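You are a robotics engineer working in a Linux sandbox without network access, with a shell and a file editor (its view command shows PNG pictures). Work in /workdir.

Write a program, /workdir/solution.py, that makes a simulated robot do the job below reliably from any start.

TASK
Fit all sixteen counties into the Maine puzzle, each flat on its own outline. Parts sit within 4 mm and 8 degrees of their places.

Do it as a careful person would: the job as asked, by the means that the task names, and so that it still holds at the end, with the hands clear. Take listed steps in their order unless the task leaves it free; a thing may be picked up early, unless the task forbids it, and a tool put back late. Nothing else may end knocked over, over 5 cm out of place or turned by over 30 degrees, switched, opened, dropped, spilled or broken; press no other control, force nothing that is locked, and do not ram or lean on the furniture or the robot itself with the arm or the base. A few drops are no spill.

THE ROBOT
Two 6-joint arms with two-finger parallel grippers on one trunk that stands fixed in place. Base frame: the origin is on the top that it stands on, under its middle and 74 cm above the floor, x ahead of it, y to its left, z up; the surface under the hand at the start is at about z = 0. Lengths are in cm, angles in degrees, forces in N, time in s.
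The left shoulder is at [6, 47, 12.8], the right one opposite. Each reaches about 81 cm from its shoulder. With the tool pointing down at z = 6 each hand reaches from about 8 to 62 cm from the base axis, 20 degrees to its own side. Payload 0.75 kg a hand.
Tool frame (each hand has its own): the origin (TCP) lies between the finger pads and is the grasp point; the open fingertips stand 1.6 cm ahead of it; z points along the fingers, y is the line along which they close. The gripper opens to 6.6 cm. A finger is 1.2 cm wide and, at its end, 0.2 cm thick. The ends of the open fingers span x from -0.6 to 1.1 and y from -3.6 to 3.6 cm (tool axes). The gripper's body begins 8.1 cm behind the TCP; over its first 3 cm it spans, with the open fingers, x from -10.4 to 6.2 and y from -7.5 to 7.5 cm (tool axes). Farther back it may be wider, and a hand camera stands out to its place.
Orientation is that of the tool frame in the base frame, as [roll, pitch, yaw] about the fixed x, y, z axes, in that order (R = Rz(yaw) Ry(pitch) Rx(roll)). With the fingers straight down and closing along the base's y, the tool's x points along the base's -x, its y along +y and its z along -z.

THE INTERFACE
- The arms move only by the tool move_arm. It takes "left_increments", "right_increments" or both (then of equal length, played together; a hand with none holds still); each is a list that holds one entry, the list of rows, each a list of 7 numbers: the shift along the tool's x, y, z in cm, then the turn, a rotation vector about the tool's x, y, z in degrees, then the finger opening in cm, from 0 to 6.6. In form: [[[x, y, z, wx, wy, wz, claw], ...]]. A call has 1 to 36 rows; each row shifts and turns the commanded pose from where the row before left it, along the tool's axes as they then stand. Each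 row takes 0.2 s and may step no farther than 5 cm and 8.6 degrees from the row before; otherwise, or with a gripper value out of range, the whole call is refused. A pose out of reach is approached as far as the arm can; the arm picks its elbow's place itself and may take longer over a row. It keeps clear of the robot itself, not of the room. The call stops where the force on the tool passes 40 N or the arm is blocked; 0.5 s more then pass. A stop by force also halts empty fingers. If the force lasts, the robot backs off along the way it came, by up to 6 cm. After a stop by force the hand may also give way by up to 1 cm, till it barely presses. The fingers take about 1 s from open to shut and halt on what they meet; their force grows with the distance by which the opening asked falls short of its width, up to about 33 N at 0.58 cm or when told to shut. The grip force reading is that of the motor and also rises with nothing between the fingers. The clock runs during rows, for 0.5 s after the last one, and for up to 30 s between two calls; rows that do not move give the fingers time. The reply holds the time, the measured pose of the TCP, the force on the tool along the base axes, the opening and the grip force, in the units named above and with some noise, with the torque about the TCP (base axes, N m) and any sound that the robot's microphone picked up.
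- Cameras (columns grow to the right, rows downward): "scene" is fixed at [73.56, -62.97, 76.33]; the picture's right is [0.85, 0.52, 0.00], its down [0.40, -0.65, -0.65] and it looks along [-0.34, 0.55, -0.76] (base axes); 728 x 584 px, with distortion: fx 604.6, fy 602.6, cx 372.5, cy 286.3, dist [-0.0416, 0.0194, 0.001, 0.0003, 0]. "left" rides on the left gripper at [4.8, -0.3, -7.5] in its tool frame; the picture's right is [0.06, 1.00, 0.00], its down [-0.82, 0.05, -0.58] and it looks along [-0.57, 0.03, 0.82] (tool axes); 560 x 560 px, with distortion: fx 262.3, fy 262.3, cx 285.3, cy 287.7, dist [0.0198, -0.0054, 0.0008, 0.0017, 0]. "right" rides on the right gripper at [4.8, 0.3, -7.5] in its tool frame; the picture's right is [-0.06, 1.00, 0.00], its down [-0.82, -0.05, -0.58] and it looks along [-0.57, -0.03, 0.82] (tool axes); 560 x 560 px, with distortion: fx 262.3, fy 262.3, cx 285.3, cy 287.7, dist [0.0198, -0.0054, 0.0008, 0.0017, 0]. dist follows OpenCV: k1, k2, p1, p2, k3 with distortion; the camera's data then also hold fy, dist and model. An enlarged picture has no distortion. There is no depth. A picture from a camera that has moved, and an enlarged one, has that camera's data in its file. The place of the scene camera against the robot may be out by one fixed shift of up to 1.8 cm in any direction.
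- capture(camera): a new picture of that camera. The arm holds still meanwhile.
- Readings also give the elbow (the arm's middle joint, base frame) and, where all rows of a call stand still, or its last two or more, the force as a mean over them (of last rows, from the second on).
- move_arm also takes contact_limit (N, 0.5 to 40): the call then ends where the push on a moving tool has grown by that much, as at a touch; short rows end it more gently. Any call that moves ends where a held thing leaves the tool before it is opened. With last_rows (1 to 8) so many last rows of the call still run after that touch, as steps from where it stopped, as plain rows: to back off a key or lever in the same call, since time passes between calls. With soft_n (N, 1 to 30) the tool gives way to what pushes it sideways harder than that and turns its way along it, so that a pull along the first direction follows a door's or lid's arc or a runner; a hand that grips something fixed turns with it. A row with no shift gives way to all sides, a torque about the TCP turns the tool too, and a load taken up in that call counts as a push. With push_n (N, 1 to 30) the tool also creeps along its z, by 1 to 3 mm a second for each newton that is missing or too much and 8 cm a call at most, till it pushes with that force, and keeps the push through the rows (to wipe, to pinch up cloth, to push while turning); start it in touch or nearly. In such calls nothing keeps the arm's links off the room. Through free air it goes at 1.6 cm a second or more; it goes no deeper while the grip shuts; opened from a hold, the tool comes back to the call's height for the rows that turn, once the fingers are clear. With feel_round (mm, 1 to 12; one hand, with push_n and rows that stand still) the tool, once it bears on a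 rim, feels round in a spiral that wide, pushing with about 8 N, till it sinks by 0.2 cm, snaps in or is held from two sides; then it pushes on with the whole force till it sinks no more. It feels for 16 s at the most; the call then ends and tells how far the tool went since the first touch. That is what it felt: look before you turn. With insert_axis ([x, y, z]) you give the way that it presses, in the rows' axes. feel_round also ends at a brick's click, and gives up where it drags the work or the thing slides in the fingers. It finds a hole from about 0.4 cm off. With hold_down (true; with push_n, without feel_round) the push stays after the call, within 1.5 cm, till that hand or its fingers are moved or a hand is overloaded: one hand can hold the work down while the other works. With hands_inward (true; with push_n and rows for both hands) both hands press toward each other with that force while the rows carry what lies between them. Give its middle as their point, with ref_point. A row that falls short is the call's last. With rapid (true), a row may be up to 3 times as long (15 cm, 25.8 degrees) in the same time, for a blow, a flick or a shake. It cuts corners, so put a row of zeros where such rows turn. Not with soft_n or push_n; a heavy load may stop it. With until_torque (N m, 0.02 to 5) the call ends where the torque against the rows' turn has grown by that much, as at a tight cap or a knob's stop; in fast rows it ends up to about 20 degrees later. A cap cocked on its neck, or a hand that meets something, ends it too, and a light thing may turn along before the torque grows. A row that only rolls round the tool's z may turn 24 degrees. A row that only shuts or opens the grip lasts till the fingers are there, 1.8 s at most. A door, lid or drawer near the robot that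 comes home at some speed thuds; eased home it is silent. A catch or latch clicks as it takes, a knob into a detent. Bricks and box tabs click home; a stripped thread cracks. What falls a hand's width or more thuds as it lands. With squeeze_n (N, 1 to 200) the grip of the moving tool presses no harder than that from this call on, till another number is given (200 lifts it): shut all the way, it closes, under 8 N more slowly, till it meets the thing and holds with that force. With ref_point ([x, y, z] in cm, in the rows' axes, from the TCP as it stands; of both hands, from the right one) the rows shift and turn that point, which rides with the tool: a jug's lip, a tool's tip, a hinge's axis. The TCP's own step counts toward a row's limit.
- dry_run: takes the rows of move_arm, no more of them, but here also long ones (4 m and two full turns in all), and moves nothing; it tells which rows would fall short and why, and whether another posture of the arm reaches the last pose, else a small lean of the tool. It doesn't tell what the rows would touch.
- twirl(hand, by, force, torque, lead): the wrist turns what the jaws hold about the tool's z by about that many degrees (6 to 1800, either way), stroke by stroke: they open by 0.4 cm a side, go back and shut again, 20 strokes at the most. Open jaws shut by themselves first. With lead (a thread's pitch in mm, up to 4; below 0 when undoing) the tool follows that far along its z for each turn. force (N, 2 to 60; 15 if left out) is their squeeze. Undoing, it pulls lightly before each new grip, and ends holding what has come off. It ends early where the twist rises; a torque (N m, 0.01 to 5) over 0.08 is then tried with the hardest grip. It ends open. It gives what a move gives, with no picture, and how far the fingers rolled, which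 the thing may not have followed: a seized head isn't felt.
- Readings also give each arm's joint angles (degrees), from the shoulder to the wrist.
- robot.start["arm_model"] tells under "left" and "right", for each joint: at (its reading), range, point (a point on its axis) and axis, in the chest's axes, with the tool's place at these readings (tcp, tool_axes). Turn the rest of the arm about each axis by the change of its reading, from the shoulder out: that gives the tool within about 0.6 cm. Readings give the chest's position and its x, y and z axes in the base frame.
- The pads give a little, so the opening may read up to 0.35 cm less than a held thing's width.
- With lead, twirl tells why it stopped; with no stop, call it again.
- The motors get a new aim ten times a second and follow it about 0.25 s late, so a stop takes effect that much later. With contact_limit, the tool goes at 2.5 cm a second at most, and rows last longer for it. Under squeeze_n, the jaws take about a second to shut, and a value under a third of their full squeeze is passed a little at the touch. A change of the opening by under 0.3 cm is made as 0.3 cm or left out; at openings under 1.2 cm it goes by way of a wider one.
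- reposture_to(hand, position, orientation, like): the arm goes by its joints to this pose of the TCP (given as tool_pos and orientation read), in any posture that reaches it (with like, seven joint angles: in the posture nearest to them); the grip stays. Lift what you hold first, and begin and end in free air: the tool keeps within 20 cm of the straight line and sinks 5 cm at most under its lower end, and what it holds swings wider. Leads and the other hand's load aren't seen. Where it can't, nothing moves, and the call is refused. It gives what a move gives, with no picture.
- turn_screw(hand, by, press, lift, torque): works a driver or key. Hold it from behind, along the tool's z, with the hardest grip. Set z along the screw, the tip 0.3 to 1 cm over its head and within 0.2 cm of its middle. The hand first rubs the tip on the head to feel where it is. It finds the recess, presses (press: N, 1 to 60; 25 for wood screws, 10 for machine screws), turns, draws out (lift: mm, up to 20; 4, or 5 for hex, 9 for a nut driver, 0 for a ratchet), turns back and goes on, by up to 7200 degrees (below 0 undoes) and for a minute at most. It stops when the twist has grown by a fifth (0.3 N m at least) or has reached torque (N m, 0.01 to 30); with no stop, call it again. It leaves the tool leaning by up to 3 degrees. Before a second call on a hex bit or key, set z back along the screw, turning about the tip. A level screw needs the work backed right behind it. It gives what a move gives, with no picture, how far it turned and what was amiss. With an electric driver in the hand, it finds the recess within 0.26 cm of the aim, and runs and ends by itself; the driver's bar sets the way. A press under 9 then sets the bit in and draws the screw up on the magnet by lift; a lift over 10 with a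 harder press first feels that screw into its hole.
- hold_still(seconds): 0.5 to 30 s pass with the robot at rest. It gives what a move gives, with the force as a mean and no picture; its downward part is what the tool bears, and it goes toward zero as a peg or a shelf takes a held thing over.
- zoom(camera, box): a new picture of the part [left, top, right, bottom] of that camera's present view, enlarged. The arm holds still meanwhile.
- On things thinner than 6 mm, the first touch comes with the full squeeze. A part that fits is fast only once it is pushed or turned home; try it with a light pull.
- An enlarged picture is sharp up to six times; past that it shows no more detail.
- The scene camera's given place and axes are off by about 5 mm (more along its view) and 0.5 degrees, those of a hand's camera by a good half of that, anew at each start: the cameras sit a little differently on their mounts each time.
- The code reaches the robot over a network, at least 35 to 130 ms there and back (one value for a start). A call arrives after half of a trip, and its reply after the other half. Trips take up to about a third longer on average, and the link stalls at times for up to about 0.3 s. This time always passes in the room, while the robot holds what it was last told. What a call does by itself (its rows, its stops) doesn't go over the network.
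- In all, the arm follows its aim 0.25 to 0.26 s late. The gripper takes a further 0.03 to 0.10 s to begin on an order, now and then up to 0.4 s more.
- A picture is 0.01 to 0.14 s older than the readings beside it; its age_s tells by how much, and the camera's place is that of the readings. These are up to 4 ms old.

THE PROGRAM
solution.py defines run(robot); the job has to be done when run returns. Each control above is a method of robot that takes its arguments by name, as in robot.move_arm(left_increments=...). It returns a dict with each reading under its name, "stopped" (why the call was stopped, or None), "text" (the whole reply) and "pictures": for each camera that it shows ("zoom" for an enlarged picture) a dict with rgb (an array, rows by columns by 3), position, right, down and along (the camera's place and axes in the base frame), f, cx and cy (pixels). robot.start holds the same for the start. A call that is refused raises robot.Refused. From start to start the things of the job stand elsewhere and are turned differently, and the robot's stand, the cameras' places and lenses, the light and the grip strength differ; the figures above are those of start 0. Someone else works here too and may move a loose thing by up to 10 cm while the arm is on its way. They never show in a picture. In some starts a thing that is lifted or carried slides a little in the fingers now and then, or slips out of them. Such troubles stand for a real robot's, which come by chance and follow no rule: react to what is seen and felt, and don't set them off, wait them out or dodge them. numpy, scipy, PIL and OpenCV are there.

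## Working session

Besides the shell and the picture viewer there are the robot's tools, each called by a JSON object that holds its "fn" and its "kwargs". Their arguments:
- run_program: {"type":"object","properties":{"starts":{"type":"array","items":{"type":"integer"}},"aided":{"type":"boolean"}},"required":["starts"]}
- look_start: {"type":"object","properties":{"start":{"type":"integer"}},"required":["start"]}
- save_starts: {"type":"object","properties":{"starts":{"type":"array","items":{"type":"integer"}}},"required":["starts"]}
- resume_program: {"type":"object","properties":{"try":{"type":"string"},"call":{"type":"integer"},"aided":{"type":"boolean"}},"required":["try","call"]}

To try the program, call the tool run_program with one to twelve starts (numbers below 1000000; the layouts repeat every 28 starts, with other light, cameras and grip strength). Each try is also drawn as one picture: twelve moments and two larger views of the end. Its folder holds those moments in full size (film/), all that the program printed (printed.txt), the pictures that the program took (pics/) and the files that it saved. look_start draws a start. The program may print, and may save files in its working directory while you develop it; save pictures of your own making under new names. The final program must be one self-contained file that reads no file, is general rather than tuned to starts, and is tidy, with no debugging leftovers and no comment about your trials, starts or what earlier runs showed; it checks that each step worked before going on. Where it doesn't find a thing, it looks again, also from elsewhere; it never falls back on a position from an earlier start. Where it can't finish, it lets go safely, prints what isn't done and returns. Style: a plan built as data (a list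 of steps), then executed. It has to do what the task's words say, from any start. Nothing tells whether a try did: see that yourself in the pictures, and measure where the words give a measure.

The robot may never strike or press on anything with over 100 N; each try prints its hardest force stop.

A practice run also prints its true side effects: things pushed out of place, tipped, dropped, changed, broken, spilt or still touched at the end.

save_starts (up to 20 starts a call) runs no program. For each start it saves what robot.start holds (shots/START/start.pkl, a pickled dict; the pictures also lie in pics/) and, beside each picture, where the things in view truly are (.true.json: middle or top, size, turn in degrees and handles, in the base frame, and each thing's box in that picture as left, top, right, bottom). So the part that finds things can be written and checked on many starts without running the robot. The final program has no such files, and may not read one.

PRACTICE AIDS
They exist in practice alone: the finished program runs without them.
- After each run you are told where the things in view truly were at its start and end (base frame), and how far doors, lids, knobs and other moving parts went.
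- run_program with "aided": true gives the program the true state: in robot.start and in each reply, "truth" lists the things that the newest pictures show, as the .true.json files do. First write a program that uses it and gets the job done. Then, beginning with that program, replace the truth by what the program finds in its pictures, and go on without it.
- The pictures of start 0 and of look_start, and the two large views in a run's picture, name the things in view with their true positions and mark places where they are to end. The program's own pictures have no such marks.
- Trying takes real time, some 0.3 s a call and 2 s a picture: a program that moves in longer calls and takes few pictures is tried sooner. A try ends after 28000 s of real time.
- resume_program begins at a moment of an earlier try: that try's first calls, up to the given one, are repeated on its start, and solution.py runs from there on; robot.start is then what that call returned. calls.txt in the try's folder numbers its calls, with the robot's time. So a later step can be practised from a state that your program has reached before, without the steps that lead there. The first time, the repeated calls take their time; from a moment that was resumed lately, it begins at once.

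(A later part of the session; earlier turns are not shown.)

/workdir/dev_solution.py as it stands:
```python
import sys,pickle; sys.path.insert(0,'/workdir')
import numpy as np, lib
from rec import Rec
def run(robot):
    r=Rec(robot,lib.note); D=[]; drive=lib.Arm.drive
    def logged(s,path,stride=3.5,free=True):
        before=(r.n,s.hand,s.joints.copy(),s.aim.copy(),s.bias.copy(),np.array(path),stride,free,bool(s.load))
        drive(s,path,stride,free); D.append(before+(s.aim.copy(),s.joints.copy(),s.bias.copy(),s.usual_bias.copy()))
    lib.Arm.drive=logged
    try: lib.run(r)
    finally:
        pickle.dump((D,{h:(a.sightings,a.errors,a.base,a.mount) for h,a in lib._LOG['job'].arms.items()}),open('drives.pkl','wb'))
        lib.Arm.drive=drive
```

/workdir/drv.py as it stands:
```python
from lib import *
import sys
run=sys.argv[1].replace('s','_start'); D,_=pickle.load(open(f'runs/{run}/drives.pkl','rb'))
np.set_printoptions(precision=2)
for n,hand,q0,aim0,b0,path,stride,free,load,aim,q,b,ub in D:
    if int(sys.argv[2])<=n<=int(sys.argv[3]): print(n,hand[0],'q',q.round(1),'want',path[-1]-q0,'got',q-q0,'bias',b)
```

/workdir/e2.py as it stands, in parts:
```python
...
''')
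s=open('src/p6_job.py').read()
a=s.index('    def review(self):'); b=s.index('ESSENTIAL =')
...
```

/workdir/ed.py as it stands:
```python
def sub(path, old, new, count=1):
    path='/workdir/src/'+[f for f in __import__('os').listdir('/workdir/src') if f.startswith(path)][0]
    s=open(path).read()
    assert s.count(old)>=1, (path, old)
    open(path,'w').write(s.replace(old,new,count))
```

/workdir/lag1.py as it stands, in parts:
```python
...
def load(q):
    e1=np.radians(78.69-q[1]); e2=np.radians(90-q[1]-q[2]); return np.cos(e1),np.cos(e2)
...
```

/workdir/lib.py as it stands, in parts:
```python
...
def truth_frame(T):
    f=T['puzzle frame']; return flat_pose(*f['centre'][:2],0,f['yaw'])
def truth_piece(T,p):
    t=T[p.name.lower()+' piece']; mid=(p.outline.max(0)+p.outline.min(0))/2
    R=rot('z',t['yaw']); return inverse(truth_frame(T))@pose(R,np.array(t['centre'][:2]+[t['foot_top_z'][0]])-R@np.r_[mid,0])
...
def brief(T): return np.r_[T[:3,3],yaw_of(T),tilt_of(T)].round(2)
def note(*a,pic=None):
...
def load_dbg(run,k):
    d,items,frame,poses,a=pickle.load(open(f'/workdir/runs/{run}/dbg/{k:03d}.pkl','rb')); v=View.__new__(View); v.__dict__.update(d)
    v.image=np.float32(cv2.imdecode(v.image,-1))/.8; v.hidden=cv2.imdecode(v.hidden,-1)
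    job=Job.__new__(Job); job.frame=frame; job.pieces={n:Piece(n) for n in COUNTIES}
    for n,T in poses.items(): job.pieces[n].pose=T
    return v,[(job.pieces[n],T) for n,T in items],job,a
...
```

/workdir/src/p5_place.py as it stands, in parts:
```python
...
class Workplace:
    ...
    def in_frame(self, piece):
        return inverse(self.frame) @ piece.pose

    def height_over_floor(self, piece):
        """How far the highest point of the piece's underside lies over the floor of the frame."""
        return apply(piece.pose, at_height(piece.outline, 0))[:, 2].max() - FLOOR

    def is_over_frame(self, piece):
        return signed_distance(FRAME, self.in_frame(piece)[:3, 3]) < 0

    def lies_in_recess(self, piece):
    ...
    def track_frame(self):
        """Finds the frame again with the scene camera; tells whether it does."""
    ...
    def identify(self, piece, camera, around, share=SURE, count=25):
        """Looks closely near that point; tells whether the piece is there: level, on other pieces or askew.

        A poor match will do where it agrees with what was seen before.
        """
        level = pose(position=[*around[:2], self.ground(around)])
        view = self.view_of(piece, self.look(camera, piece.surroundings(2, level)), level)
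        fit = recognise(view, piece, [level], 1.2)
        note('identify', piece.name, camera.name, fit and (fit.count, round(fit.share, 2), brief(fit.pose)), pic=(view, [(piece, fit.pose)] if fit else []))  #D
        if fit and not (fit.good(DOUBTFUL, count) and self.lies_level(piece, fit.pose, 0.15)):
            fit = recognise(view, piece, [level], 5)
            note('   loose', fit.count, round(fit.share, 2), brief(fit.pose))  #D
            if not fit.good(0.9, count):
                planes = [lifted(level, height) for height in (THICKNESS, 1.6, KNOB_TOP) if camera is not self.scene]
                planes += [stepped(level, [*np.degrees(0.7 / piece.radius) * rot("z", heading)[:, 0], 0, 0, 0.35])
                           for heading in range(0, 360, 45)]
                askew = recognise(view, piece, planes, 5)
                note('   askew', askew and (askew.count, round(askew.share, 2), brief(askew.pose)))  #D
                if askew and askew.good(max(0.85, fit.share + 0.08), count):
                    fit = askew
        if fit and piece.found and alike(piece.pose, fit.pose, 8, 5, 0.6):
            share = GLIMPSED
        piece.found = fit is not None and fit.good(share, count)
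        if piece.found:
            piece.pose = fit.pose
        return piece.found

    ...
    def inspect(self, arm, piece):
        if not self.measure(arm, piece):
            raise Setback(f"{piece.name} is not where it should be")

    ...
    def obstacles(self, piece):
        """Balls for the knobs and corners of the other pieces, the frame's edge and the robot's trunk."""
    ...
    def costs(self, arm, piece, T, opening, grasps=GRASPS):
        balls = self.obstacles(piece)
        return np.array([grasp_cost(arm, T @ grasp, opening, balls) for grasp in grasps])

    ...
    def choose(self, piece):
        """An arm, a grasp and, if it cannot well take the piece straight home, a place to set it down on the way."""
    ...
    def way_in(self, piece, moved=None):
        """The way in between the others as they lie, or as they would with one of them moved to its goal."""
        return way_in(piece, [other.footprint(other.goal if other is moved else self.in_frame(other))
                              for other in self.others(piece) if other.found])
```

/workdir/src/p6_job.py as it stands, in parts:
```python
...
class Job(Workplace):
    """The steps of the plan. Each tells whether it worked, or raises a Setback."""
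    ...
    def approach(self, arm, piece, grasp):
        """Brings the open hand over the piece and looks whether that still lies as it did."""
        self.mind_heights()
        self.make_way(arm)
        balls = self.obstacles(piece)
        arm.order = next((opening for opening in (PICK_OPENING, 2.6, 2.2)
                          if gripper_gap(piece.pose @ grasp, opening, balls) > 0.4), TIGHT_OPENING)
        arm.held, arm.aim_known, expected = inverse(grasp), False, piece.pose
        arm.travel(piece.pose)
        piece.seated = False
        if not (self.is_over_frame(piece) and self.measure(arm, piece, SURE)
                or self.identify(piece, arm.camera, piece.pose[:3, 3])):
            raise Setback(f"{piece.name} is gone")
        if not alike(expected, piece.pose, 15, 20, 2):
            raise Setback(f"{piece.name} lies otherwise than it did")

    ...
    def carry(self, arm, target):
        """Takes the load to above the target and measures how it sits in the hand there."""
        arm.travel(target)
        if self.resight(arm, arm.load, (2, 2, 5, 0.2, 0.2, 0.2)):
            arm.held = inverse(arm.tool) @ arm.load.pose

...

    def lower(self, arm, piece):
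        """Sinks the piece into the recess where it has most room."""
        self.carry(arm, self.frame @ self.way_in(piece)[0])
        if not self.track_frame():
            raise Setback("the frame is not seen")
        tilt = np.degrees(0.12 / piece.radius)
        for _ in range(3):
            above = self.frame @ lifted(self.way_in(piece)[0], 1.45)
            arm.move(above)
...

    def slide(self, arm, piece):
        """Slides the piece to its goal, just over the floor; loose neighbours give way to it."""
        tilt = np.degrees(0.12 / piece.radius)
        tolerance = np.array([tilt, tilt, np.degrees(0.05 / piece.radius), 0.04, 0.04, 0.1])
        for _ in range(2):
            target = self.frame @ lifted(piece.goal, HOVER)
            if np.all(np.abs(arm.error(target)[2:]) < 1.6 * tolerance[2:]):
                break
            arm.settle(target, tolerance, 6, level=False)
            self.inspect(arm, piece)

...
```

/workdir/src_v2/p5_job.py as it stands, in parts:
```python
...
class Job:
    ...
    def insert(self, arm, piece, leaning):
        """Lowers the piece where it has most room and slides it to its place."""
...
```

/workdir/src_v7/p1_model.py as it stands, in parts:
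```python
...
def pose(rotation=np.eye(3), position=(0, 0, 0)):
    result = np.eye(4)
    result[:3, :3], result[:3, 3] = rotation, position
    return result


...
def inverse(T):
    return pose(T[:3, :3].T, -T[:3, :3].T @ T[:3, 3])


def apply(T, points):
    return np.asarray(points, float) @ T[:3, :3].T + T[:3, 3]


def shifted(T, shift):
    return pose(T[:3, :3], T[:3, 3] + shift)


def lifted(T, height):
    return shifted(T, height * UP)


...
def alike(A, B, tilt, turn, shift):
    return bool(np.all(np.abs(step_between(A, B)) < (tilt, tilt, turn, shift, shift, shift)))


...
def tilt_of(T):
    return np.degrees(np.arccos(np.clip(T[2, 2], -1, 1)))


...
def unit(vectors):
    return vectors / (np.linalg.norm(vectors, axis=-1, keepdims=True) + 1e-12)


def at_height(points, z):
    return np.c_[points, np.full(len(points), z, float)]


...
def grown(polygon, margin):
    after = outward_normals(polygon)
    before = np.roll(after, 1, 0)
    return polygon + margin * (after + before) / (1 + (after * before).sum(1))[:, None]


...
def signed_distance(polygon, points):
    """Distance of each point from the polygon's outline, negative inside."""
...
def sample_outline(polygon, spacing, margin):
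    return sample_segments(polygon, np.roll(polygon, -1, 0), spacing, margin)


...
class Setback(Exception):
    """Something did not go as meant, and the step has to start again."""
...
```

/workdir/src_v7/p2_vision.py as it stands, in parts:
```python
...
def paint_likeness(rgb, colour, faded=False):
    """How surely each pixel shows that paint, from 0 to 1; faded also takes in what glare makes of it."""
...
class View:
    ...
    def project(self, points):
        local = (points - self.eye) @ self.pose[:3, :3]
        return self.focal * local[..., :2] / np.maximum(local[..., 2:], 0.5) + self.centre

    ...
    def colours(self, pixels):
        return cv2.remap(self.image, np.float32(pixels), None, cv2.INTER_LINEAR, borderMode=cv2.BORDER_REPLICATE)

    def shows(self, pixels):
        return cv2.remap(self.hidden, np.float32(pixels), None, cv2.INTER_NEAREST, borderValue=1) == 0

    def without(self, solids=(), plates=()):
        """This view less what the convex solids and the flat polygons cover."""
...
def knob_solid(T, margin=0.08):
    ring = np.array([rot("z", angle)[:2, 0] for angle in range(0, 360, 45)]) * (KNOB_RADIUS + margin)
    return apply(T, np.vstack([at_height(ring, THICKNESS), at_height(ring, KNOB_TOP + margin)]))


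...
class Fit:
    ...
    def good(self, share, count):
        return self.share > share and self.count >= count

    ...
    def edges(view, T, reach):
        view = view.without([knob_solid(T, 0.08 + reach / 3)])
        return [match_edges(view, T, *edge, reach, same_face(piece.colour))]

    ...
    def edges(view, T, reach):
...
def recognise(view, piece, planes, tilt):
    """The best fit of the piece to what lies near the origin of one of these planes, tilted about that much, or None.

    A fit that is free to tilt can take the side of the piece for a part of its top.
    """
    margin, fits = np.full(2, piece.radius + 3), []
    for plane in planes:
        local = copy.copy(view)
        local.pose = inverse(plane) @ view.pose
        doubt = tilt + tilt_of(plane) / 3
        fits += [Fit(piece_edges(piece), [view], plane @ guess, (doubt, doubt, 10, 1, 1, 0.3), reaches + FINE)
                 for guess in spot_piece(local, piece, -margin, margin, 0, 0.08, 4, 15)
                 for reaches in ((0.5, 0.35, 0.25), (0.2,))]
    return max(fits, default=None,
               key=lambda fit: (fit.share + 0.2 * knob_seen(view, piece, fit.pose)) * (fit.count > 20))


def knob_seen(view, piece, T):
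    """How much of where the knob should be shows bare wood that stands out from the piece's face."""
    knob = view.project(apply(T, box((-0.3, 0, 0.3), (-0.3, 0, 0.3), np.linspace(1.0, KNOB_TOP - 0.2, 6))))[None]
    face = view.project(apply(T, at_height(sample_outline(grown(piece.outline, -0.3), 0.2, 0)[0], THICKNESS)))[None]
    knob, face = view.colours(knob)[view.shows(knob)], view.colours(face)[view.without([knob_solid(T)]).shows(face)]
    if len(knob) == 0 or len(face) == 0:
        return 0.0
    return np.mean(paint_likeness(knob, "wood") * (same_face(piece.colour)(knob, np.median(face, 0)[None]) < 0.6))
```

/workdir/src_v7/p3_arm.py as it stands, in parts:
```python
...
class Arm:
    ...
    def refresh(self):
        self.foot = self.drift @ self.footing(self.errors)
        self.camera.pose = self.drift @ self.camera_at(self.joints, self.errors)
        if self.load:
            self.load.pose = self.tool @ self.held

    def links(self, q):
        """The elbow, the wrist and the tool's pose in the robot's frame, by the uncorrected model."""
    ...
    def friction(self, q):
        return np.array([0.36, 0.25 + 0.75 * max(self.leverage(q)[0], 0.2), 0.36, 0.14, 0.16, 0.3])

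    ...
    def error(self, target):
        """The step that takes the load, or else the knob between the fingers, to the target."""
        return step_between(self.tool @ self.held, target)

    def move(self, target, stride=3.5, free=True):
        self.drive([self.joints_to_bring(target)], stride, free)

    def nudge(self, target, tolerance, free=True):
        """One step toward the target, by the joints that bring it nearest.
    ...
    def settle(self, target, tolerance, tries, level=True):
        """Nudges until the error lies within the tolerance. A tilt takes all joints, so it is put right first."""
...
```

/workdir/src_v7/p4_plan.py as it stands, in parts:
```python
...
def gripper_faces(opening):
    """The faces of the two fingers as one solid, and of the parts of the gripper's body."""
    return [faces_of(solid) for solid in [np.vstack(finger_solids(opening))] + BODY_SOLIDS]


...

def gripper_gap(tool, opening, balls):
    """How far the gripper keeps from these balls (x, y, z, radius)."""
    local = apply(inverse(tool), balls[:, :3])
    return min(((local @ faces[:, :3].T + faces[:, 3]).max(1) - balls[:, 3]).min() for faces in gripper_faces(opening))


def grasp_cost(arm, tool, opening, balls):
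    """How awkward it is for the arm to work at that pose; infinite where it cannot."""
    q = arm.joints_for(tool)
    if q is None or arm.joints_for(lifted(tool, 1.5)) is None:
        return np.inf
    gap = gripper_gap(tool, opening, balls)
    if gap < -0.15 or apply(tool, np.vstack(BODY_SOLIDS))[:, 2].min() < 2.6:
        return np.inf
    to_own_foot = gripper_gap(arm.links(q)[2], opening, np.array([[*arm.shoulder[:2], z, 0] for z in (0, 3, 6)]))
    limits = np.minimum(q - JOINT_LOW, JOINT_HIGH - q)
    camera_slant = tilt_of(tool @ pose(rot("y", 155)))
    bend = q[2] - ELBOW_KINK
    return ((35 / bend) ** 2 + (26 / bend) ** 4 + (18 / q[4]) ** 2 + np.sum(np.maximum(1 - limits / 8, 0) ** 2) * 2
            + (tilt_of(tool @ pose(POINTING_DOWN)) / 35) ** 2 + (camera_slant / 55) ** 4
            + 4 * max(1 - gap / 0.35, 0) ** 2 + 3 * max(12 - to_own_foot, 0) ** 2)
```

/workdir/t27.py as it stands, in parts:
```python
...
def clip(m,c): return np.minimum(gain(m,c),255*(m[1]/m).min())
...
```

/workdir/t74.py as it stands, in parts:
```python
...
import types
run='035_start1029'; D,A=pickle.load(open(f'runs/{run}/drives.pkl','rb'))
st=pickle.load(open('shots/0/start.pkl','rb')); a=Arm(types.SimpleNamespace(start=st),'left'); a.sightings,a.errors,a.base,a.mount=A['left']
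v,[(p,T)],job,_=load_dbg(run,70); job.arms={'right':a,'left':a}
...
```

View /workdir/view/a.png

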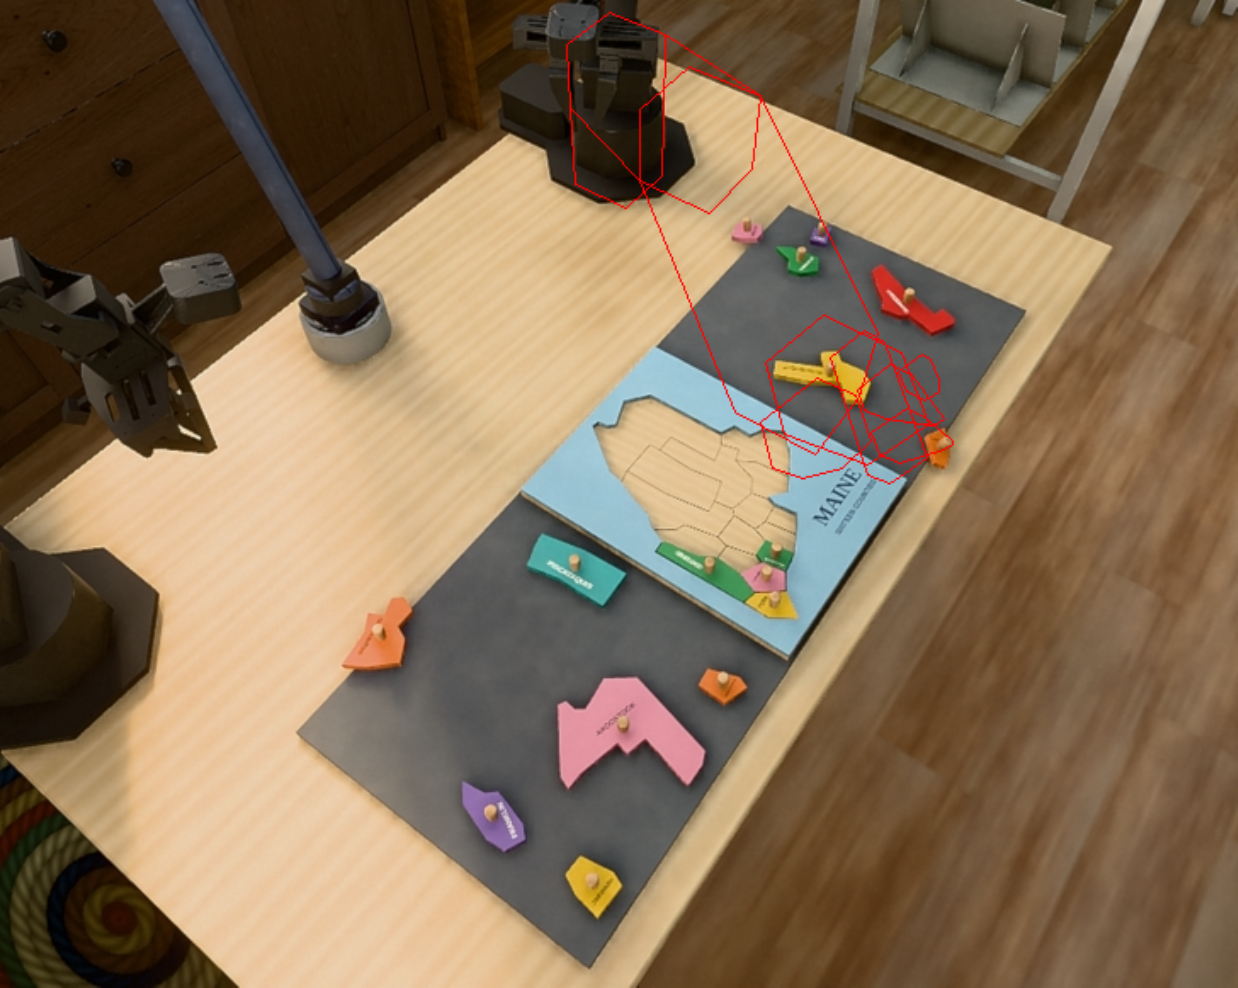

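```bash
cd /workdir && cat t66.py | head -40; PYTHONPATH=. python - <<'E'
from ed import sub
sub('p2','''    return max(fits, default=None,
               key=lambda fit: (fit.share + 0.2 * knob_seen(view, piece, fit.pose)) * (fit.count > 20))
''','''    return likeliest(view, piece, fits)


def likeliest(view, piece, fits):
    return max(filter(None, fits), default=None,
               key=lambda fit: (fit.share + 0.2 * knob_seen(view, piece, fit.pose)) * (fit.count > 20))


def face_colours(view, piece, T):
    face = view.project(apply(T, at_height(sample_outline(grown(piece.outline, -0.3), 0.2, 0)[0], THICKNESS)))[None]
    return view.colours(face)[view.without([knob_solid(T)]).shows(face)]


def paint_seen(view, piece, T):
    """Whether any of the piece's paint shows where its face should be."""
    face = face_colours(view, piece, T)
    return len(face) > 0 and paint_likeness(face, piece.colour).mean() > 0.05
''')
sub('p2','''    face = view.project(apply(T, at_height(sample_outline(grown(piece.outline, -0.3), 0.2, 0)[0], THICKNESS)))[None]
    knob, face = view.colours(knob)[view.shows(knob)], view.colours(face)[view.without([knob_solid(T)]).shows(face)]
''','''    knob, face = view.colours(knob)[view.shows(knob)], face_colours(view, piece, T)
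''')
sub('p5','''        A poor match will do where it agrees with what was seen before.
''','''        A poor match will do where it agrees with what was seen before. In the frame the paint has to show, since
        the piece's empty place has the same edges.
''')
sub('p5','''            fit = recognise(view, piece, [level], 5)
''','''            fit = likeliest(view, piece, [fit, recognise(view, piece, [piece.pose] * piece.found + [level], 5)])
''')
sub('p5','''        piece.found = fit is not None and fit.good(share, count)
''','''        piece.found = bool(fit and fit.good(share, count)
                           and (paint_seen(view, piece, fit.pose) or not self.is_over_frame(fit.pose)))
''')
sub('p5','''    def is_over_frame(self, piece):
        return signed_distance(FRAME, self.in_frame(piece)[:3, 3]) < 0
''','''    def is_over_frame(self, T):
        return signed_distance(FRAME, (inverse(self.frame) @ T)[:3, 3]) < 0
''')
sub('p6','self.is_over_frame(piece)','self.is_over_frame(piece.pose)',5)
sub('p6','''        if not alike(expected, piece.pose, 15, 20, 2):
''','''        if not (alike(expected, piece.pose, 15, 20, 2) and body_gap(piece.pose @ grasp, balls) > 0):
''')
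sub('p4','''def gripper_gap(tool, opening, balls):
    """How far the gripper keeps from these balls (x, y, z, radius)."""
    local = apply(inverse(tool), balls[:, :3])
    return min(((local @ faces[:, :3].T + faces[:, 3]).max(1) - balls[:, 3]).min() for faces in gripper_faces(opening))
''','''def gripper_gap(tool, opening, balls, parts=slice(None)):
    """How far the gripper keeps from these balls (x, y, z, radius)."""
    local = apply(inverse(tool), balls[:, :3])
    return min(((local @ faces[:, :3].T + faces[:, 3]).max(1) - balls[:, 3]).min()
               for faces in gripper_faces(opening)[parts])


def body_gap(tool, balls):
    """How far the gripper's body keeps from the balls, and above anything that lies flat."""
    return min(gripper_gap(tool, TIGHT_OPENING, balls, slice(1, None)),
               apply(tool, np.vstack(BODY_SOLIDS))[:, 2].min() - FRAME_TOP - THICKNESS)
''')
sub('p4','''    gap = gripper_gap(tool, opening, balls)
    if gap < -0.15 or apply(tool, np.vstack(BODY_SOLIDS))[:, 2].min() < 2.6:
''','''    gap, headroom = gripper_gap(tool, opening, balls, slice(1)), body_gap(tool, balls)
    if gap < -0.15 or headroom < 0.2:
''')
sub('p4','''            + 4 * max(1 - gap / 0.35, 0) ** 2 + 3 * max(12 - to_own_foot, 0) ** 2)''','''            + 4 * max(1 - gap / 0.35, 0) ** 2 + 4 * max(1 - headroom / 1.5, 0) ** 2
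            + 3 * max(12 - to_own_foot, 0) ** 2)''')
E
cat > t75.py <<'E'
# choose on layouts with true poses: total costs and smallest body gaps
from lib import *
import types,sys
for s in map(int,sys.argv[1:]):
    st=pickle.load(open(f'shots/{s}/start.pkl','rb'))
    raw=json.load(open(glob.glob(f'shots/{s}/pics/*scene*.true.json')[0])); 
    if isinstance(raw,dict) and 'things' in raw: raw=raw['things']
    T={t['name']:t for t in raw} if isinstance(raw,list) else raw
    job=Job(types.SimpleNamespace(start=st)); F=truth_frame(T); job.scene.pose=inverse(F)@job.scene.pose
    for a in job.arms.values(): a.base=inverse(F); a.refresh()
    for p in job.pieces.values():
        if p.name.lower()+' piece' in T: p.pose=truth_piece(T,p); p.found=True
    out=[]; t=time.time()
    for p in job.pieces.values():
        if not p.found: p.pose=p.goal.copy(); p.found=True; continue
        try:
            arm,g,pl=job.choose(p); c=job.costs(arm,p,p.pose,TIGHT_OPENING+.4,[g])[0]; b=job.obstacles(p); h=body_gap(p.pose@g,b)
            if pl is not None: p.pose=pl; arm,g,pl2=job.choose(p); assert pl2 is None
            c2=job.costs(arm,p,p.goal,TIGHT_OPENING,[g])[0]; h2=body_gap(p.goal@g,b)
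            if max(c,c2)>5 or min(h,h2)<1.2: out.append(f"{p.name[:4]}:{arm.hand[0]} c{c:.1f}/{c2:.1f} h{h:.1f}/{h2:.1f} l{tilt_of(g@pose(POINTING_DOWN)):.0f}")
        except Setback as e: out.append(str(e))
        p.pose=p.goal.copy()
    print(s,round(time.time()-t),' '.join(out),flush=True)
E
(python t75.py $(seq 0 13) > /tmp/a.txt &  python t75.py $(seq 14 27) > /tmp/b.txt; wait); cat /tmp/a.txt /tmp/b.txt
```

```text
# replay scene-camera identify pictures: shares under the old and the new thresholds
import lib,re
from lib import *
P=[];N=[]
for d in sorted(glob.glob('runs/02[79]*')):
    for l in open(d+'/log.txt'):
        m=re.match(r'\[(\d+)\] identify (\w+) (\w+) \((\d+), ([\d.]+), .*<(\d+)>',l)
        if not m or float(m[5])>.9 or int(m[1])>1400: continue
        v,items,job,a=load_dbg(d[5:],int(m[6])); p,T=items[0]
        f=recognise(v,p,[pose(position=[*T[:2,3],job.ground(T[:3,3])])],1.2)
        (P if float(m[5])>.5 else N).append(f"{d[-2:]}:{m[6]}{m[2][:4]}/{m[3][0]} {m[5]}>{f and round(f.share,2)}")
print(P);print(N)
0 26 
1 23 
2 18 
3 18 
4 23 
5 27 Andr:r c3.0/2.6 h1.2/2.3 l42
6 28 York:r c0.8/5.7 h6.5/1.9 l42
7 23 
8 29 
9 18 
10 19 
11 19 
12 28 
13 21 Cumb:r c2.3/4.0 h1.1/2.3 l42
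14 25 
15 20 
16 16 
17 24 
18 23 
19 24 York:r c1.0/5.9 h6.1/1.9 l42
20 18 
21 22 
22 21 
23 17 
24 37 
25 24 
26 20 
27 21 
```

```bash
cd /workdir && cat > t76.py <<'E'
# replay identify: run:k[:found][:scene]
from lib import *
import sys
for spec in sys.argv[1:]:
    run,k,flags=spec.split(':'); v,[(p,T)],job,_=load_dbg(run.replace('s','_start'),int(k)); job.arms={}; job.scene='scene'; job.look=lambda c,pts=None: v
    for o in job.pieces.values(): o.found=o.pose is not None
    p.found='f' in flags; t=time.time()
    print(spec,p.name,job.identify(p,'scene' if 's' in flags else 'hand',T[:3,3],.55),p.pose is not None and brief(p.pose),round(time.time()-t,1))
E
python t76.py 035s1023:18:s 035s1023:37:s 035s1023:39:s 035s1023:36:s 035s1029:69:f 035s1029:71:s 035s1029:72:f 035s1029:73:f 035s1029:74:f 035s1023:9:s; grep -n -B3 -A22 "SETBACK" runs/035_start1031/log.txt | cut -c1-150 | head -40;  grep -n "Kenn" runs/035_start1024/log.txt | cut -c1-150
```

```text
173-[175] STEP fit Oxford True 293 
174-[175] ===== Cumberland right lean 28 cost 1.9 False 
175-[179] identify Cumberland right (66, 1.0, array([-18.73,  -6.44,   0.69,  -3.38,   0.42]))  <48>
176:[179] SETBACK fit Cumberland Cumberland lies otherwise than it did 
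177-[181] track 732 1.0 [ 0.02 -0.01 0.02] 
178-[182] review York 0.95 True True [ 0.69 -0.  -0.11] 
179-[183] review Oxford 0.99 True True [-0.05 0.03 -0.11] 
180-[183] ===== Cumberland right lean 28 cost 2.3 False 
181-[186] identify Cumberland right (97, 1.0, array([-18.72,  -6.4 ,   0.7 ,  -3.38,   0.1 ]))  <49>
182-[187]    e [ 0.02 -0.06 -0.01 -0.17 -0.09 -0.07] 
183-[188] resight Cumberland 87 1.0 [-0.03 -0.04 -0.04 0.01 0.02 0.01]  <50>
184-[189]    e [-0.11 0.07 0.02 0.14 0.1  0.04] 
185-[189] at grasp [-0.11 0.07 0.02 0.14 0.1  0.04] 
186-[190] width 0.95 
187-[192] resight Cumberland 40 1.0 [-0.16 -0.58 -0.38 -0.  -0.02 -0.11]  <51>
188-[193] track 512 1.0 [-0.01 0.  0. ] 
189-[194]    e [-0.01 -0.17 0.04 0.14 0.24 0.07] 
190-[195]    e [-0.82 0.01 0.1  0.1 -0.1  0.05] 
191-[196] frame 217 1.0 [-0.03 0.02 -0.02] 
192-[197] camera 212 0.97 [-0.07 0.05 0.06 -0.03 -0.03 0.02] elbow 48 
193-[197] piece 2 97 0.98 vs goal [0.36 0.3 0.55 0.5 0.7 1.48] change [-0.53 0.24 0.66 -0.  -0.  0.1 ]  <52>
194-[197]  <53>
195-[197] way in [0.6 0.7] 0.28 
196-[197]    e [-0.36 -0.3 -0.55 0.1 -0.01 -0.48] 
197-[198]    e [-0.18 0.4 -0.2  0.01 -0.04 -0.13] 
198-[198] hover [-0.18 0.4 -0.2  0.01 -0.04 -0.13] 
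53:[77] identify Kennebec scene (105, 1.0, array([-36.9 , -13.01,   0.84, -34.79,   0.61]))  <11>
769:[627] ===== Kennebec right lean 35 cost 2.5 False 
770:[631] identify Kennebec right (85, 1.01, array([-36.9 , -12.94,   0.86, -34.52,   0.08]))  <189>
772:[633] resight Kennebec 74 1.0 [ 0.07 0.  -0.06 0.  -0.01 -0.03]  <190>
777:[638] resight Kennebec 40 1.0 [ 0.03 0.38 -0.67 -0.02 -0.  -0.02]  <191>
824:[668] STEP fit Kennebec True 932 
861:[699]       flat Kennebec 61 0.82 [ 1.2  0.15 -0.08] [ 0.39 0.12 -0.04] 
871:[705]       flat Kennebec 33 0.44 [-2.36 0.08 0.2 ] [-1.97 0.2  0.16] 
878:[708]       flat Kennebec 68 1.0 [ 3.6 -0.23 -0.01] [ 3.98 -0.11 -0.05] 
903:[730] review Kennebec 1.0 True True [ 3.67 0.01 -0.01] 
921:[731] STEP fit Kennebec True 996 
938:[747] review Kennebec 1.0 True True [ 3.68 0.01 -0.01] 
955:[748] STEP fit Kennebec True 996 Traceback (most recent call last):
  File "/workdir/t76.py", line 8, in <module>
    print(spec,p.name,job.identify(p,'scene' if 's' in flags else 'hand',T[:3,3],.55),p.pose is not None and brief(p.pose),round(time.time()-t,1))
                      ~~~~~~~~~~~~^^^^^^^^^^^^^^^^^^^^^^^^^^^^^^^^^^^^^^^^^^^^^^^^^^^
  File "/workdir/src/p5_place.py", line 159, in identify
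    note('identify', piece.name, camera.name, fit and (fit.count, round(fit.share, 2), brief(fit.pose)), pic=(view, [(piece, fit.pose)] if fit else []))  #D
                                 ^^^^^^^^^^^
AttributeError: 'str' object has no attribute 'name'
```

```bash
cd /workdir && sed -i "s/job.scene='scene'/job.scene=S/; s/'scene' if 's' in flags else 'hand'/S if 's' in flags else H/; s/^import sys/import sys,types; S=types.SimpleNamespace(name='scene'); H=types.SimpleNamespace(name='hand')/" t76.py; python t76.py 035s1023:18:s 035s1023:37:s 035s1023:39:s 035s1023:36:s 035s1029:69:f 035s1029:71:s 035s1029:72:f 035s1029:73:f 035s1029:74:f 035s1023:9:s; sed -n '845,882p' runs/035_start1024/log.txt | cut -c1-150; python drv.py 035s1024 692 704
```

```text
035s1023:18:s York False False 1.0
035s1023:37:s York False [ -8.83 -12.43   0.6   -0.1    2.05] 3.5
035s1023:39:s York False [ -8.83 -12.43   0.6   -0.1    2.05] 6.1
035s1023:36:s York True [ 24.   -14.16   0.28   1.67   2.09] 0.6
035s1029:69:f Lincoln True [ 18.67 -16.74   0.99 121.94   0.48] 1.6
035s1029:71:s Lincoln True [ 19.25 -17.16   0.31 127.8   21.31] 5.6
035s1029:72:f Lincoln True [ 18.92 -17.15   0.46 126.81  20.24] 1.7
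035s1029:73:f Lincoln True [ 18.94 -17.19   0.38 127.01  18.79] 8.1
035s1029:74:f Lincoln True [ 18.91 -17.41   0.39 126.87  18.04] 1.7
035s1023:9:s Washington True [-36.19  18.28   0.07 175.05   6.49] 1.2
[686]    e [-0.44 -0.19 0.06 0.16 -0.1  0.1 ] 
[687]    e [-0.07 0.48 -0.12 -0.09 0.01 -0.01] 
[688]    e [-0.01 0.46 0.09 -0.07 0.05 -0.01] 
[689]    e [-0.19 -0.28 -0.08 0.19 -0.04 0.1 ] 
[690]    e [-0.38 0.34 0.08 -0.07 -0.08 -0.07] 
[691]    e [-0.05 0.04 -0.01 0.06 0.05 -0.03] 
[692]    e [-0.27 0.37 0.05 -0.07 -0.03 -0.07] 
[693]    e [ 0.3  0.21 0.  -0.01 0.19 -0.07] 
[694] hover [-0.47 0.03 -0.04 0.04 -0.12 -0.08] 
[695] lowered [ 0.08 0.4 -0.19 -0.14 0.19 -0.54] 
[696] lowered [-0.03 0.39 0.11 -0.12 0.19 -0.53] 
[697] lowered [-0.02 0.42 0.12 -0.13 0.2 -0.53] 
[698] lowered [-0.02 0.42 0.12 -0.13 0.2 -0.53] 
[699] frame 54 1.0 [ 0.03 -0.01 -0.01] 
[699]       flat Androscoggin 60 1.0 [ 0.78 0.04 -0.24] [-0.91 0.07 -0.16] 
[699]       flat Somerset 40 1.0 [ 0.52 0.18 -0.04] [0.7 0.13 0.01] 
[699]       flat Kennebec 61 0.82 [ 1.2  0.15 -0.08] [ 0.39 0.12 -0.04] 
[700] camera 1176 0.89 [ 0.05 0.01 -0.04 0.02 0.01 0.02] elbow 55 
[700] piece 2 88 0.88 vs goal [-1.38 -4.54 -0.62 0.34 -0.24 0.53] change [-1.37 -4.07 -0.54 0.21 -0.07 -0.08]  <207>
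[700]  <208>
[701] lowered [ 1.28 3.98 -0.05 -0.18 0.22 -0.4 ] 
[702] lowered [ 1.17 3.94 0.32 -0.14 0.22 -0.39] 
[703] lowered [ 1.1  3.85 0.2 -0.12 0.18 -0.38] 
[704] lowered [ 1.09 3.84 0.2 -0.12 0.17 -0.38] 
[705] frame 51 1.0 [ 0.04 -0.01 -0.01] 
[705]       flat Somerset 26 0.63 [ 0.14 -0.02 0.04] [0.84 0.12 0.05] 
[705]       flat Kennebec 33 0.44 [-2.36 0.08 0.2 ] [-1.97 0.2  0.16] 
[706] camera 1035 0.84 [-0.1 -0.03 -0.05 0.  -0.01 0.02] elbow 55 
[706] piece 2 97 0.99 vs goal [-3.15 -6.05 -1.7  0.18 -0.14 0.37] change [-2.19 -2.26 -1.48 0.07 -0.04 -0.11]  <209>
[706]  <210>
[707] lowered [ 0.25 3.11 0.52 0.08 -0.  -0.03] 
[708] frame 52 1.0 [ 0.03 -0.01 -0. ] 
[708]       flat Sagadahoc 67 1.0 [-0.62 -0.05 -0.01] [-1.18 -0.  0.01] 
[708]       flat Kennebec 68 1.0 [ 3.6 -0.23 -0.01] [ 3.98 -0.11 -0.05] 
[709] camera 1039 0.89 [-0.07 0.02 0.07 -0.01 -0.01 -0.04] elbow 47 
[709] piece 2 75 1.0 vs goal [-1.55 -4.84 0.41 -0.05 0.02 0.1 ] change [-1.26 -1.82 1.01 -0.01 -0.02 -0.07]  <211>
[709]  <212>
[712] frame 56 1.0 [ 0.02 -0.01 -0. ] 
692 r q [ 40.9  45.1  55.3   5.8  61.6 156.1] want [ 0.   0.   0.  -0.2  0.   0. ] got [-0.01  0.01  0.01 -0.48 -0.37 -0.02] bias [-0.01 -0.17 -0.2   0.17 -0.18  0.08]
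693 r q [ 40.9  45.1  55.2   6.1  62.5 156.2] want [0.   0.   0.   0.29 0.39 0.  ] got [ 0.02 -0.01 -0.12  0.32  0.84  0.03] bias [-0.01 -0.17 -0.2   0.09 -0.63  0.08]
694 r q [ 40.9  45.6  55.2   6.2  61.3 155.8] want [ 0.    0.99  0.    0.   -0.77 -0.1 ] got [-0.05  0.52  0.02  0.1  -1.16 -0.41] bias [-0.02 -0.17 -0.2   0.03 -0.31  0.07]
695 r q [ 40.9  45.6  55.1   6.2  61.4 156.1] want [0.   0.46 0.   0.   0.37 0.25] got [-0.01  0.04 -0.06 -0.05  0.08  0.34] bias [-0.02 -0.17 -0.2   0.02 -0.29  0.07]
696 r q [ 40.9  45.6  55.1   6.2  61.3 156.1] want [ 0.    0.45  0.    0.07  0.35 -0.09] got [-0.   -0.01  0.02  0.02 -0.04 -0.01] bias [-0.02 -0.17 -0.2   0.02 -0.27  0.07]
697 r q [ 40.9  45.6  55.1   6.2  61.3 156.1] want [0.   0.45 0.   0.   0.38 0.  ] got [0. 0. 0. 0. 0. 0.] bias [-0.02 -0.17 -0.2   0.02 -0.27  0.07]
700 r q [ 40.8  45.7  54.9   6.   62.  155.5] want [ 0.    0.29  0.   -0.24  0.96 -0.51] got [-0.01  0.05 -0.2  -0.22  0.65 -0.58] bias [-0.02 -0.17 -0.2   0.01 -0.25  0.07]
701 r q [ 40.8  45.7  54.9   5.9  62.1 155.9] want [0.   0.34 0.   0.   0.51 0.07] got [-0.    0.02 -0.03 -0.08  0.09  0.41] bias [-0.02 -0.17 -0.2   0.01 -0.24  0.07]
702 r q [ 40.8  45.7  54.9   5.9  62.2 155.8] want [ 0.    0.34  0.    0.09  0.46 -0.34] got [ 0.01  0.01 -0.03 -0.01  0.14 -0.09] bias [-0.02 -0.17 -0.2   0.01 -0.24  0.07]
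703 r q [ 40.9  45.7  54.9   5.9  62.2 155.8] want [ 0.    0.34  0.    0.07  0.35 -0.22] got [ 0.01 -0.01  0.01  0.    0.    0.  ] bias [-0.02 -0.17 -0.2   0.01 -0.24  0.07]
```

```bash
cd /workdir && cat > t77.py <<'E'
from lib import *
import re,types
st=pickle.load(open('shots/0/start.pkl','rb')); arms={h:Arm(types.SimpleNamespace(start=st),h) for h in ('left','right')}
J=[[] for _ in range(6)]; S=[[] for _ in range(6)]; rows=[]
for d in sorted(glob.glob('runs/03[45]*')):
    D,_=pickle.load(open(d+'/drives.pkl','rb')); by={x[0]:x for x in D}; per=[]
    for n,hand,q0,aim0,b0,path,stride,free,load,aim,q,b,ub in D:
        w=path[-1]-q0
        if free and stride==.5 and np.abs(w).max()<1.5:
            for k in range(6): (J if w[k]!=0 else S)[k].append((q-q0-w)[k])
            if w[4]!=0: per.append((q-q0-w)[4])
    print(d[-4:],round(np.std(per),2),end='; ')
    L=open(d+'/log.txt').read().splitlines()
    for i,l in enumerate(L):
        if 'way in' in l: sp=float(l.split()[-1])
        if '] hover' in l:
            n=int(l[1:l.index(']')]); x=by[n]; a=arms[x[1]]; q0,want,q=x[2],x[5][-1],x[10]
            P=lambda q:a.links(q)[2][:3,3]; out=unit((P(q0)-a.shoulder)*[1,1,0]); side=np.cross(UP,out)
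            h=np.array(l[l.rindex('[')+1:].rstrip('] ').split(),float)
            rows.append([sp,np.hypot(*h[3:5]),h[5],(P(q)-P(want))@out,(P(q)-P(want))@side,(P(q)-P(want))[2],*(want!=q0),(P(q0+np.eye(6)[1])-P(q0))@out/(P(q0+np.eye(6)[1])-P(q0))[2]])
print(); print('moved',[round(np.std(j),3) for j in J],[len(j) for j in J]); print('slack',[round(np.std(j),3) for j in S])
R=np.array(rows); T=R[R[:,0]<.15]; print(len(R),len(T)); print(T.mean(0),T.std(0),sep='\n'); print(np.percentile(T[:,1],[50,75,90,100]))
E
python t77.py
```

```text
1012 0.31; 1020 0.27; 1021 0.29; 1023 0.28; 1024 0.3; 1025 0.25; 1026 0.32; 1028 0.27; 1029 0.28; 1030 0.25; 1031 0.27; 1032 0.24; 1033 0.29; 1034 0.28; 1035 0.31; 
moved [np.float64(0.156), np.float64(0.164), np.float64(0.31), np.float64(0.204), np.float64(0.284), np.float64(0.233)] [67, 588, 114, 1750, 1873, 1614]
slack [np.float64(0.025), np.float64(0.045), np.float64(0.133), np.float64(0.136), np.float64(0.231), np.float64(0.087)]
242 89
[0.111 0.042 0.003 0.055 0.006 0.051 0.    0.989 0.011 0.528 0.989 0.753 0.136]
[0.018 0.039 0.082 0.076 0.039 0.147 0.    0.105 0.105 0.499 0.105 0.431 0.011]
[0.032 0.045 0.065 0.23 ]
```

```bash
cd /workdir && cat > t78.py <<'E'
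from lib import *
import re,types
st=pickle.load(open('shots/0/start.pkl','rb')); arms={h:Arm(types.SimpleNamespace(start=st),h) for h in ('left','right')}
X={k:[] for k in range(6)}
for d in sorted(glob.glob('runs/03[45]*')+glob.glob('runs/029*')[1:]):
    D,_=pickle.load(open(d+'/drives.pkl','rb'))
    for P,C in zip(D,D[1:]):
        n,hand,q0,aim0,b0,path,stride,free,load,aim,q,b,ub=C; a=arms[hand]
        w=path[-1]-q0
        if not(P[1]==hand and P[7] and free and stride==.5 and np.abs(w).max()<1.5): continue
        used=aim-(path[-1]+a.sag(path[-1])+a.friction(path[-1])*np.sign(w))
        pw=P[5][-1]-(P[5][-2] if len(P[5])>1 else P[2]); pe=P[10]-P[5][-1]
        for k in range(6): X[k].append([(q-q0-w)[k],w[k],np.sign(w[k]),used[k]-P[12][k],np.sign(pw[k]),pe[k],(aim-aim0)[k],np.abs(pw).max()<1.5])
pickle.dump(X,open('/tmp/X.pkl','wb'))
for k in (1,3,4,5):
    A=np.array(X[k])
    for name,m in (('moved',A[:,1]!=0),('slack',A[:,1]==0)):
        B=A[m]; F=np.c_[B[:,1:6],np.ones(len(B))]; c=np.linalg.lstsq(F,B[:,0],rcond=None)[0]
        print(k,name,len(B),'std',B[:,0].std().round(3),'res',(B[:,0]-F@c).std().round(3),'coef w,sign,bias,psign,perr',c,np.percentile(np.abs(B[:,0]),[25,50,75,90]))
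A=np.array(X[4]); im=np.full((800,1600,3),255,np.uint8)
for r in A:
    cv2.circle(im,(int(400+r[6]*250),int(400-(r[0]+r[1])*250)),1,(255,0,0) if r[1] else (0,0,255),-1); cv2.circle(im,(int(1200+r[3]*400),int(400-r[0]*400)),1,(255,0,0) if r[1] else (0,0,255),-1)
cv2.imwrite('view/a.png',im)
E
python t78.py
```

```text
1 moved 971 std 0.177 res 0.166 coef w,sign,bias,psign,perr [-0.008  0.071 -0.407  0.03  -0.015 -0.015] [0.055 0.117 0.202 0.286]
1 slack 2455 std 0.044 res 0.042 coef w,sign,bias,psign,perr [ 0.     0.     0.014  0.025 -0.014 -0.001] [0.007 0.016 0.03  0.051]
3 moved 2721 std 0.206 res 0.187 coef w,sign,bias,psign,perr [-0.071  0.044  0.594 -0.024 -0.01   0.005] [0.063 0.131 0.229 0.331]
3 slack 705 std 0.151 res 0.145 coef w,sign,bias,psign,perr [ 0.    -0.     0.554  0.    -0.112 -0.006] [0.027 0.075 0.151 0.256]
4 moved 2945 std 0.288 res 0.256 coef w,sign,bias,psign,perr [-0.008  0.08   0.404 -0.013 -0.048  0.032] [0.095 0.193 0.325 0.473]
4 slack 481 std 0.24 res 0.235 coef w,sign,bias,psign,perr [ 0.    -0.     0.256  0.004 -0.129  0.034] [0.057 0.14  0.255 0.413]
5 moved 2510 std 0.235 res 0.208 coef w,sign,bias,psign,perr [-0.129  0.088  0.408  0.012 -0.115  0.006] [0.071 0.148 0.26  0.376]
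5 slack 916 std 0.086 res 0.08 coef w,sign,bias,psign,perr [ 0.    -0.     0.146  0.038 -0.109  0.003] [0.012 0.027 0.062 0.131]
```

View /workdir/view/a.png

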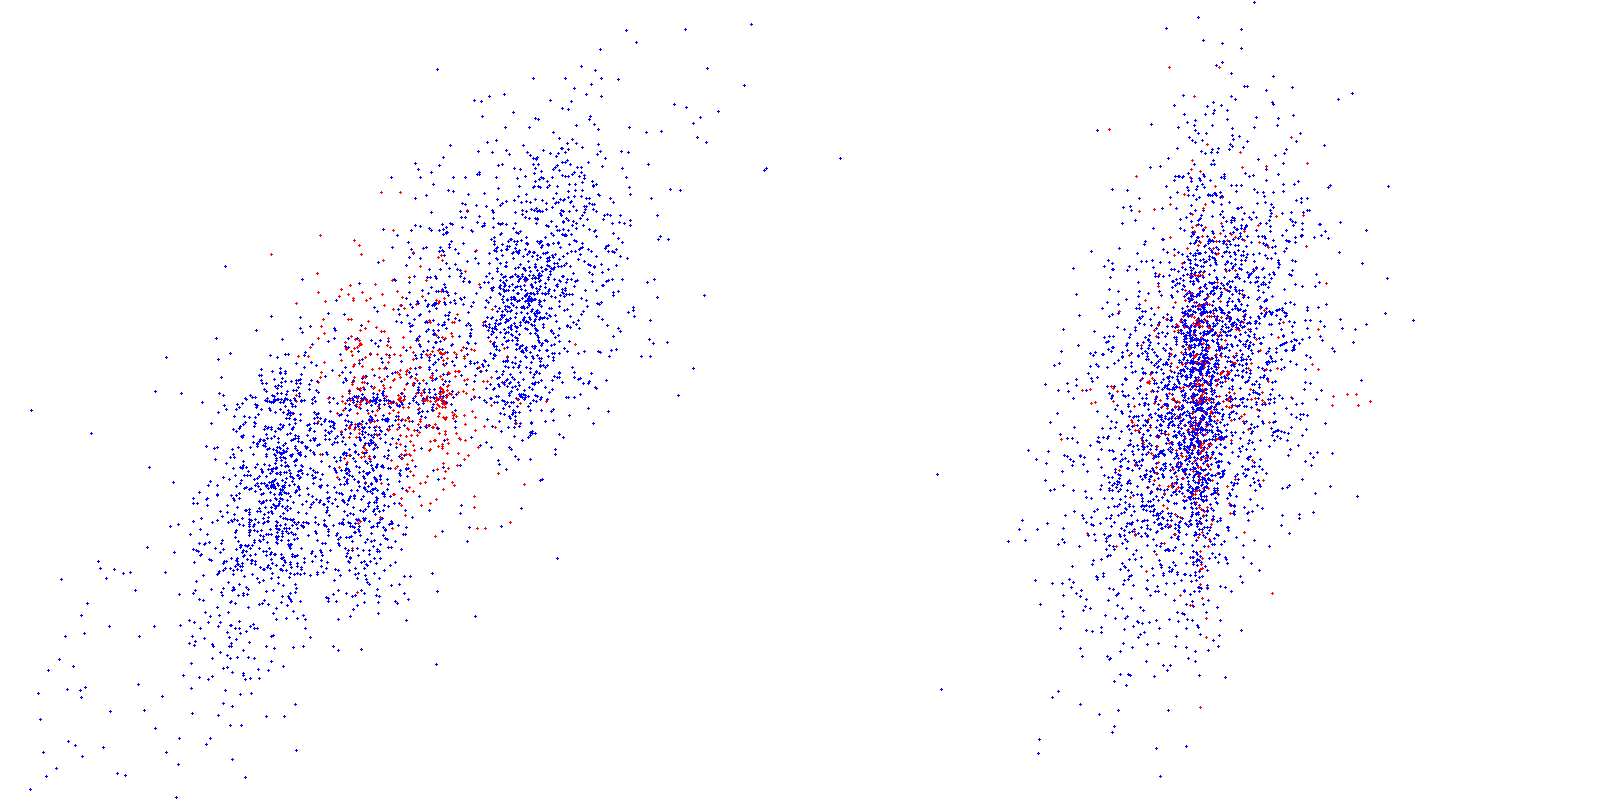

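```bash
cd /workdir && PYTHONPATH=. python - <<'E'
from ed import sub
s=open('src/p6_job.py').read()
a=s.index('    def lower(self'); b=s.index('    def slide(self')
s=s[:a]+'''    def line_up(self, arm, piece):
        """Holds the piece just over the spot where it has most room; returns that spot and the tolerance there."""
        tilt = np.degrees(0.12 / piece.radius)
        above = self.frame @ lifted(self.way_in(piece)[0], 1.45)
        arm.move(above, 1.0)
        arm.settle(above, (tilt, tilt, 1.0, 0.15, 0.15, 0.25), 4)
        self.inspect(arm, piece)
        entry, space = self.way_in(piece)
        note('way in', entry[:2, 3] - piece.goal[:2, 3], round(space, 2))  #D
        if space < -0.15:
            raise Setback(f"there is no room for {piece.name}")
        slack = np.clip(0.4 * space, 0.04, 0.1)
        tolerance = (tilt, tilt, np.degrees(0.7 * slack / piece.radius), slack, slack, 0.15)
        arm.settle(self.frame @ lifted(entry, 1.0), tolerance, 14)
        note('hover', arm.error(self.frame @ lifted(entry, 1.0)))  #D
        return entry, tolerance

    def sink(self, arm, piece, entry, tolerance, persist):
        """Tells whether the piece goes in at that spot. With persist, it is eased off an edge that it lands on."""
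        for _ in range(3):
            sunk = self.frame @ lifted(entry, HOVER)
            for _ in range(4):
                arm.nudge(sunk, tolerance, free=False)
                note('lowered', arm.error(sunk))  #D
                shortfall = -arm.error(sunk)[5]
                if shortfall > 0.38 and not persist:
                    return False
                if shortfall < 0.15:
                    break
            self.inspect(arm, piece)
            if self.height_over_floor(piece) < 0.45:
                return True
        return False

    def lower(self, arm, piece):
        """Takes the piece down into the recess. Where it lands on an edge, it is lifted and lined up anew."""
        self.carry(arm, self.frame @ self.way_in(piece)[0])
        if not self.track_frame():
            raise Setback("the frame is not seen")
        if not any(self.sink(arm, piece, *self.line_up(arm, piece), persist=attempt > 2) for attempt in range(5)):
            raise Setback(f"{piece.name} does not go in")

'''+s[b:]
open('src/p6_job.py','w').write(s)
E
cat > stress_solution.py <<'E'
# practice only: the first descent of each tight piece is aimed off on purpose
import sys,runpy; sys.path.insert(0,'/workdir')
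import numpy as np, lib
PERSIST=False
def run(robot):
    sink,line_up=lib.Job.sink,lib.Job.line_up; done=set(); rng=np.random.default_rng(int(robot.start['left_tool_pos'][0]*100))
    def stressed(s,arm,piece,entry,tolerance,persist):
        space=s.way_in(piece)[1]
        if space<.23 and piece.name not in done:
            done.add(piece.name); off=lib.shifted(entry,(space+.1)*lib.rot('z',rng.uniform(0,360))[:,0]); lib.note('STRESS',piece.name)
            arm.settle(s.frame@lib.lifted(off,1.0),tolerance,4); arm.nudge(s.frame@lib.lifted(off,lib.HOVER),tolerance,free=False)
            e=arm.error(s.frame@lib.lifted(entry,lib.HOVER)); lib.note('stressed',e)
            if -e[5]>.38 and not PERSIST: return False
        return sink(s,arm,piece,entry,tolerance,persist or PERSIST)
    lib.Job.sink=stressed
    runpy.run_path('/workdir/dev_solution.py')['run'](robot)
E
python build.py; cp stress_solution.py solution.py
```

```text
1673 lines; longest 120 ; note False
```

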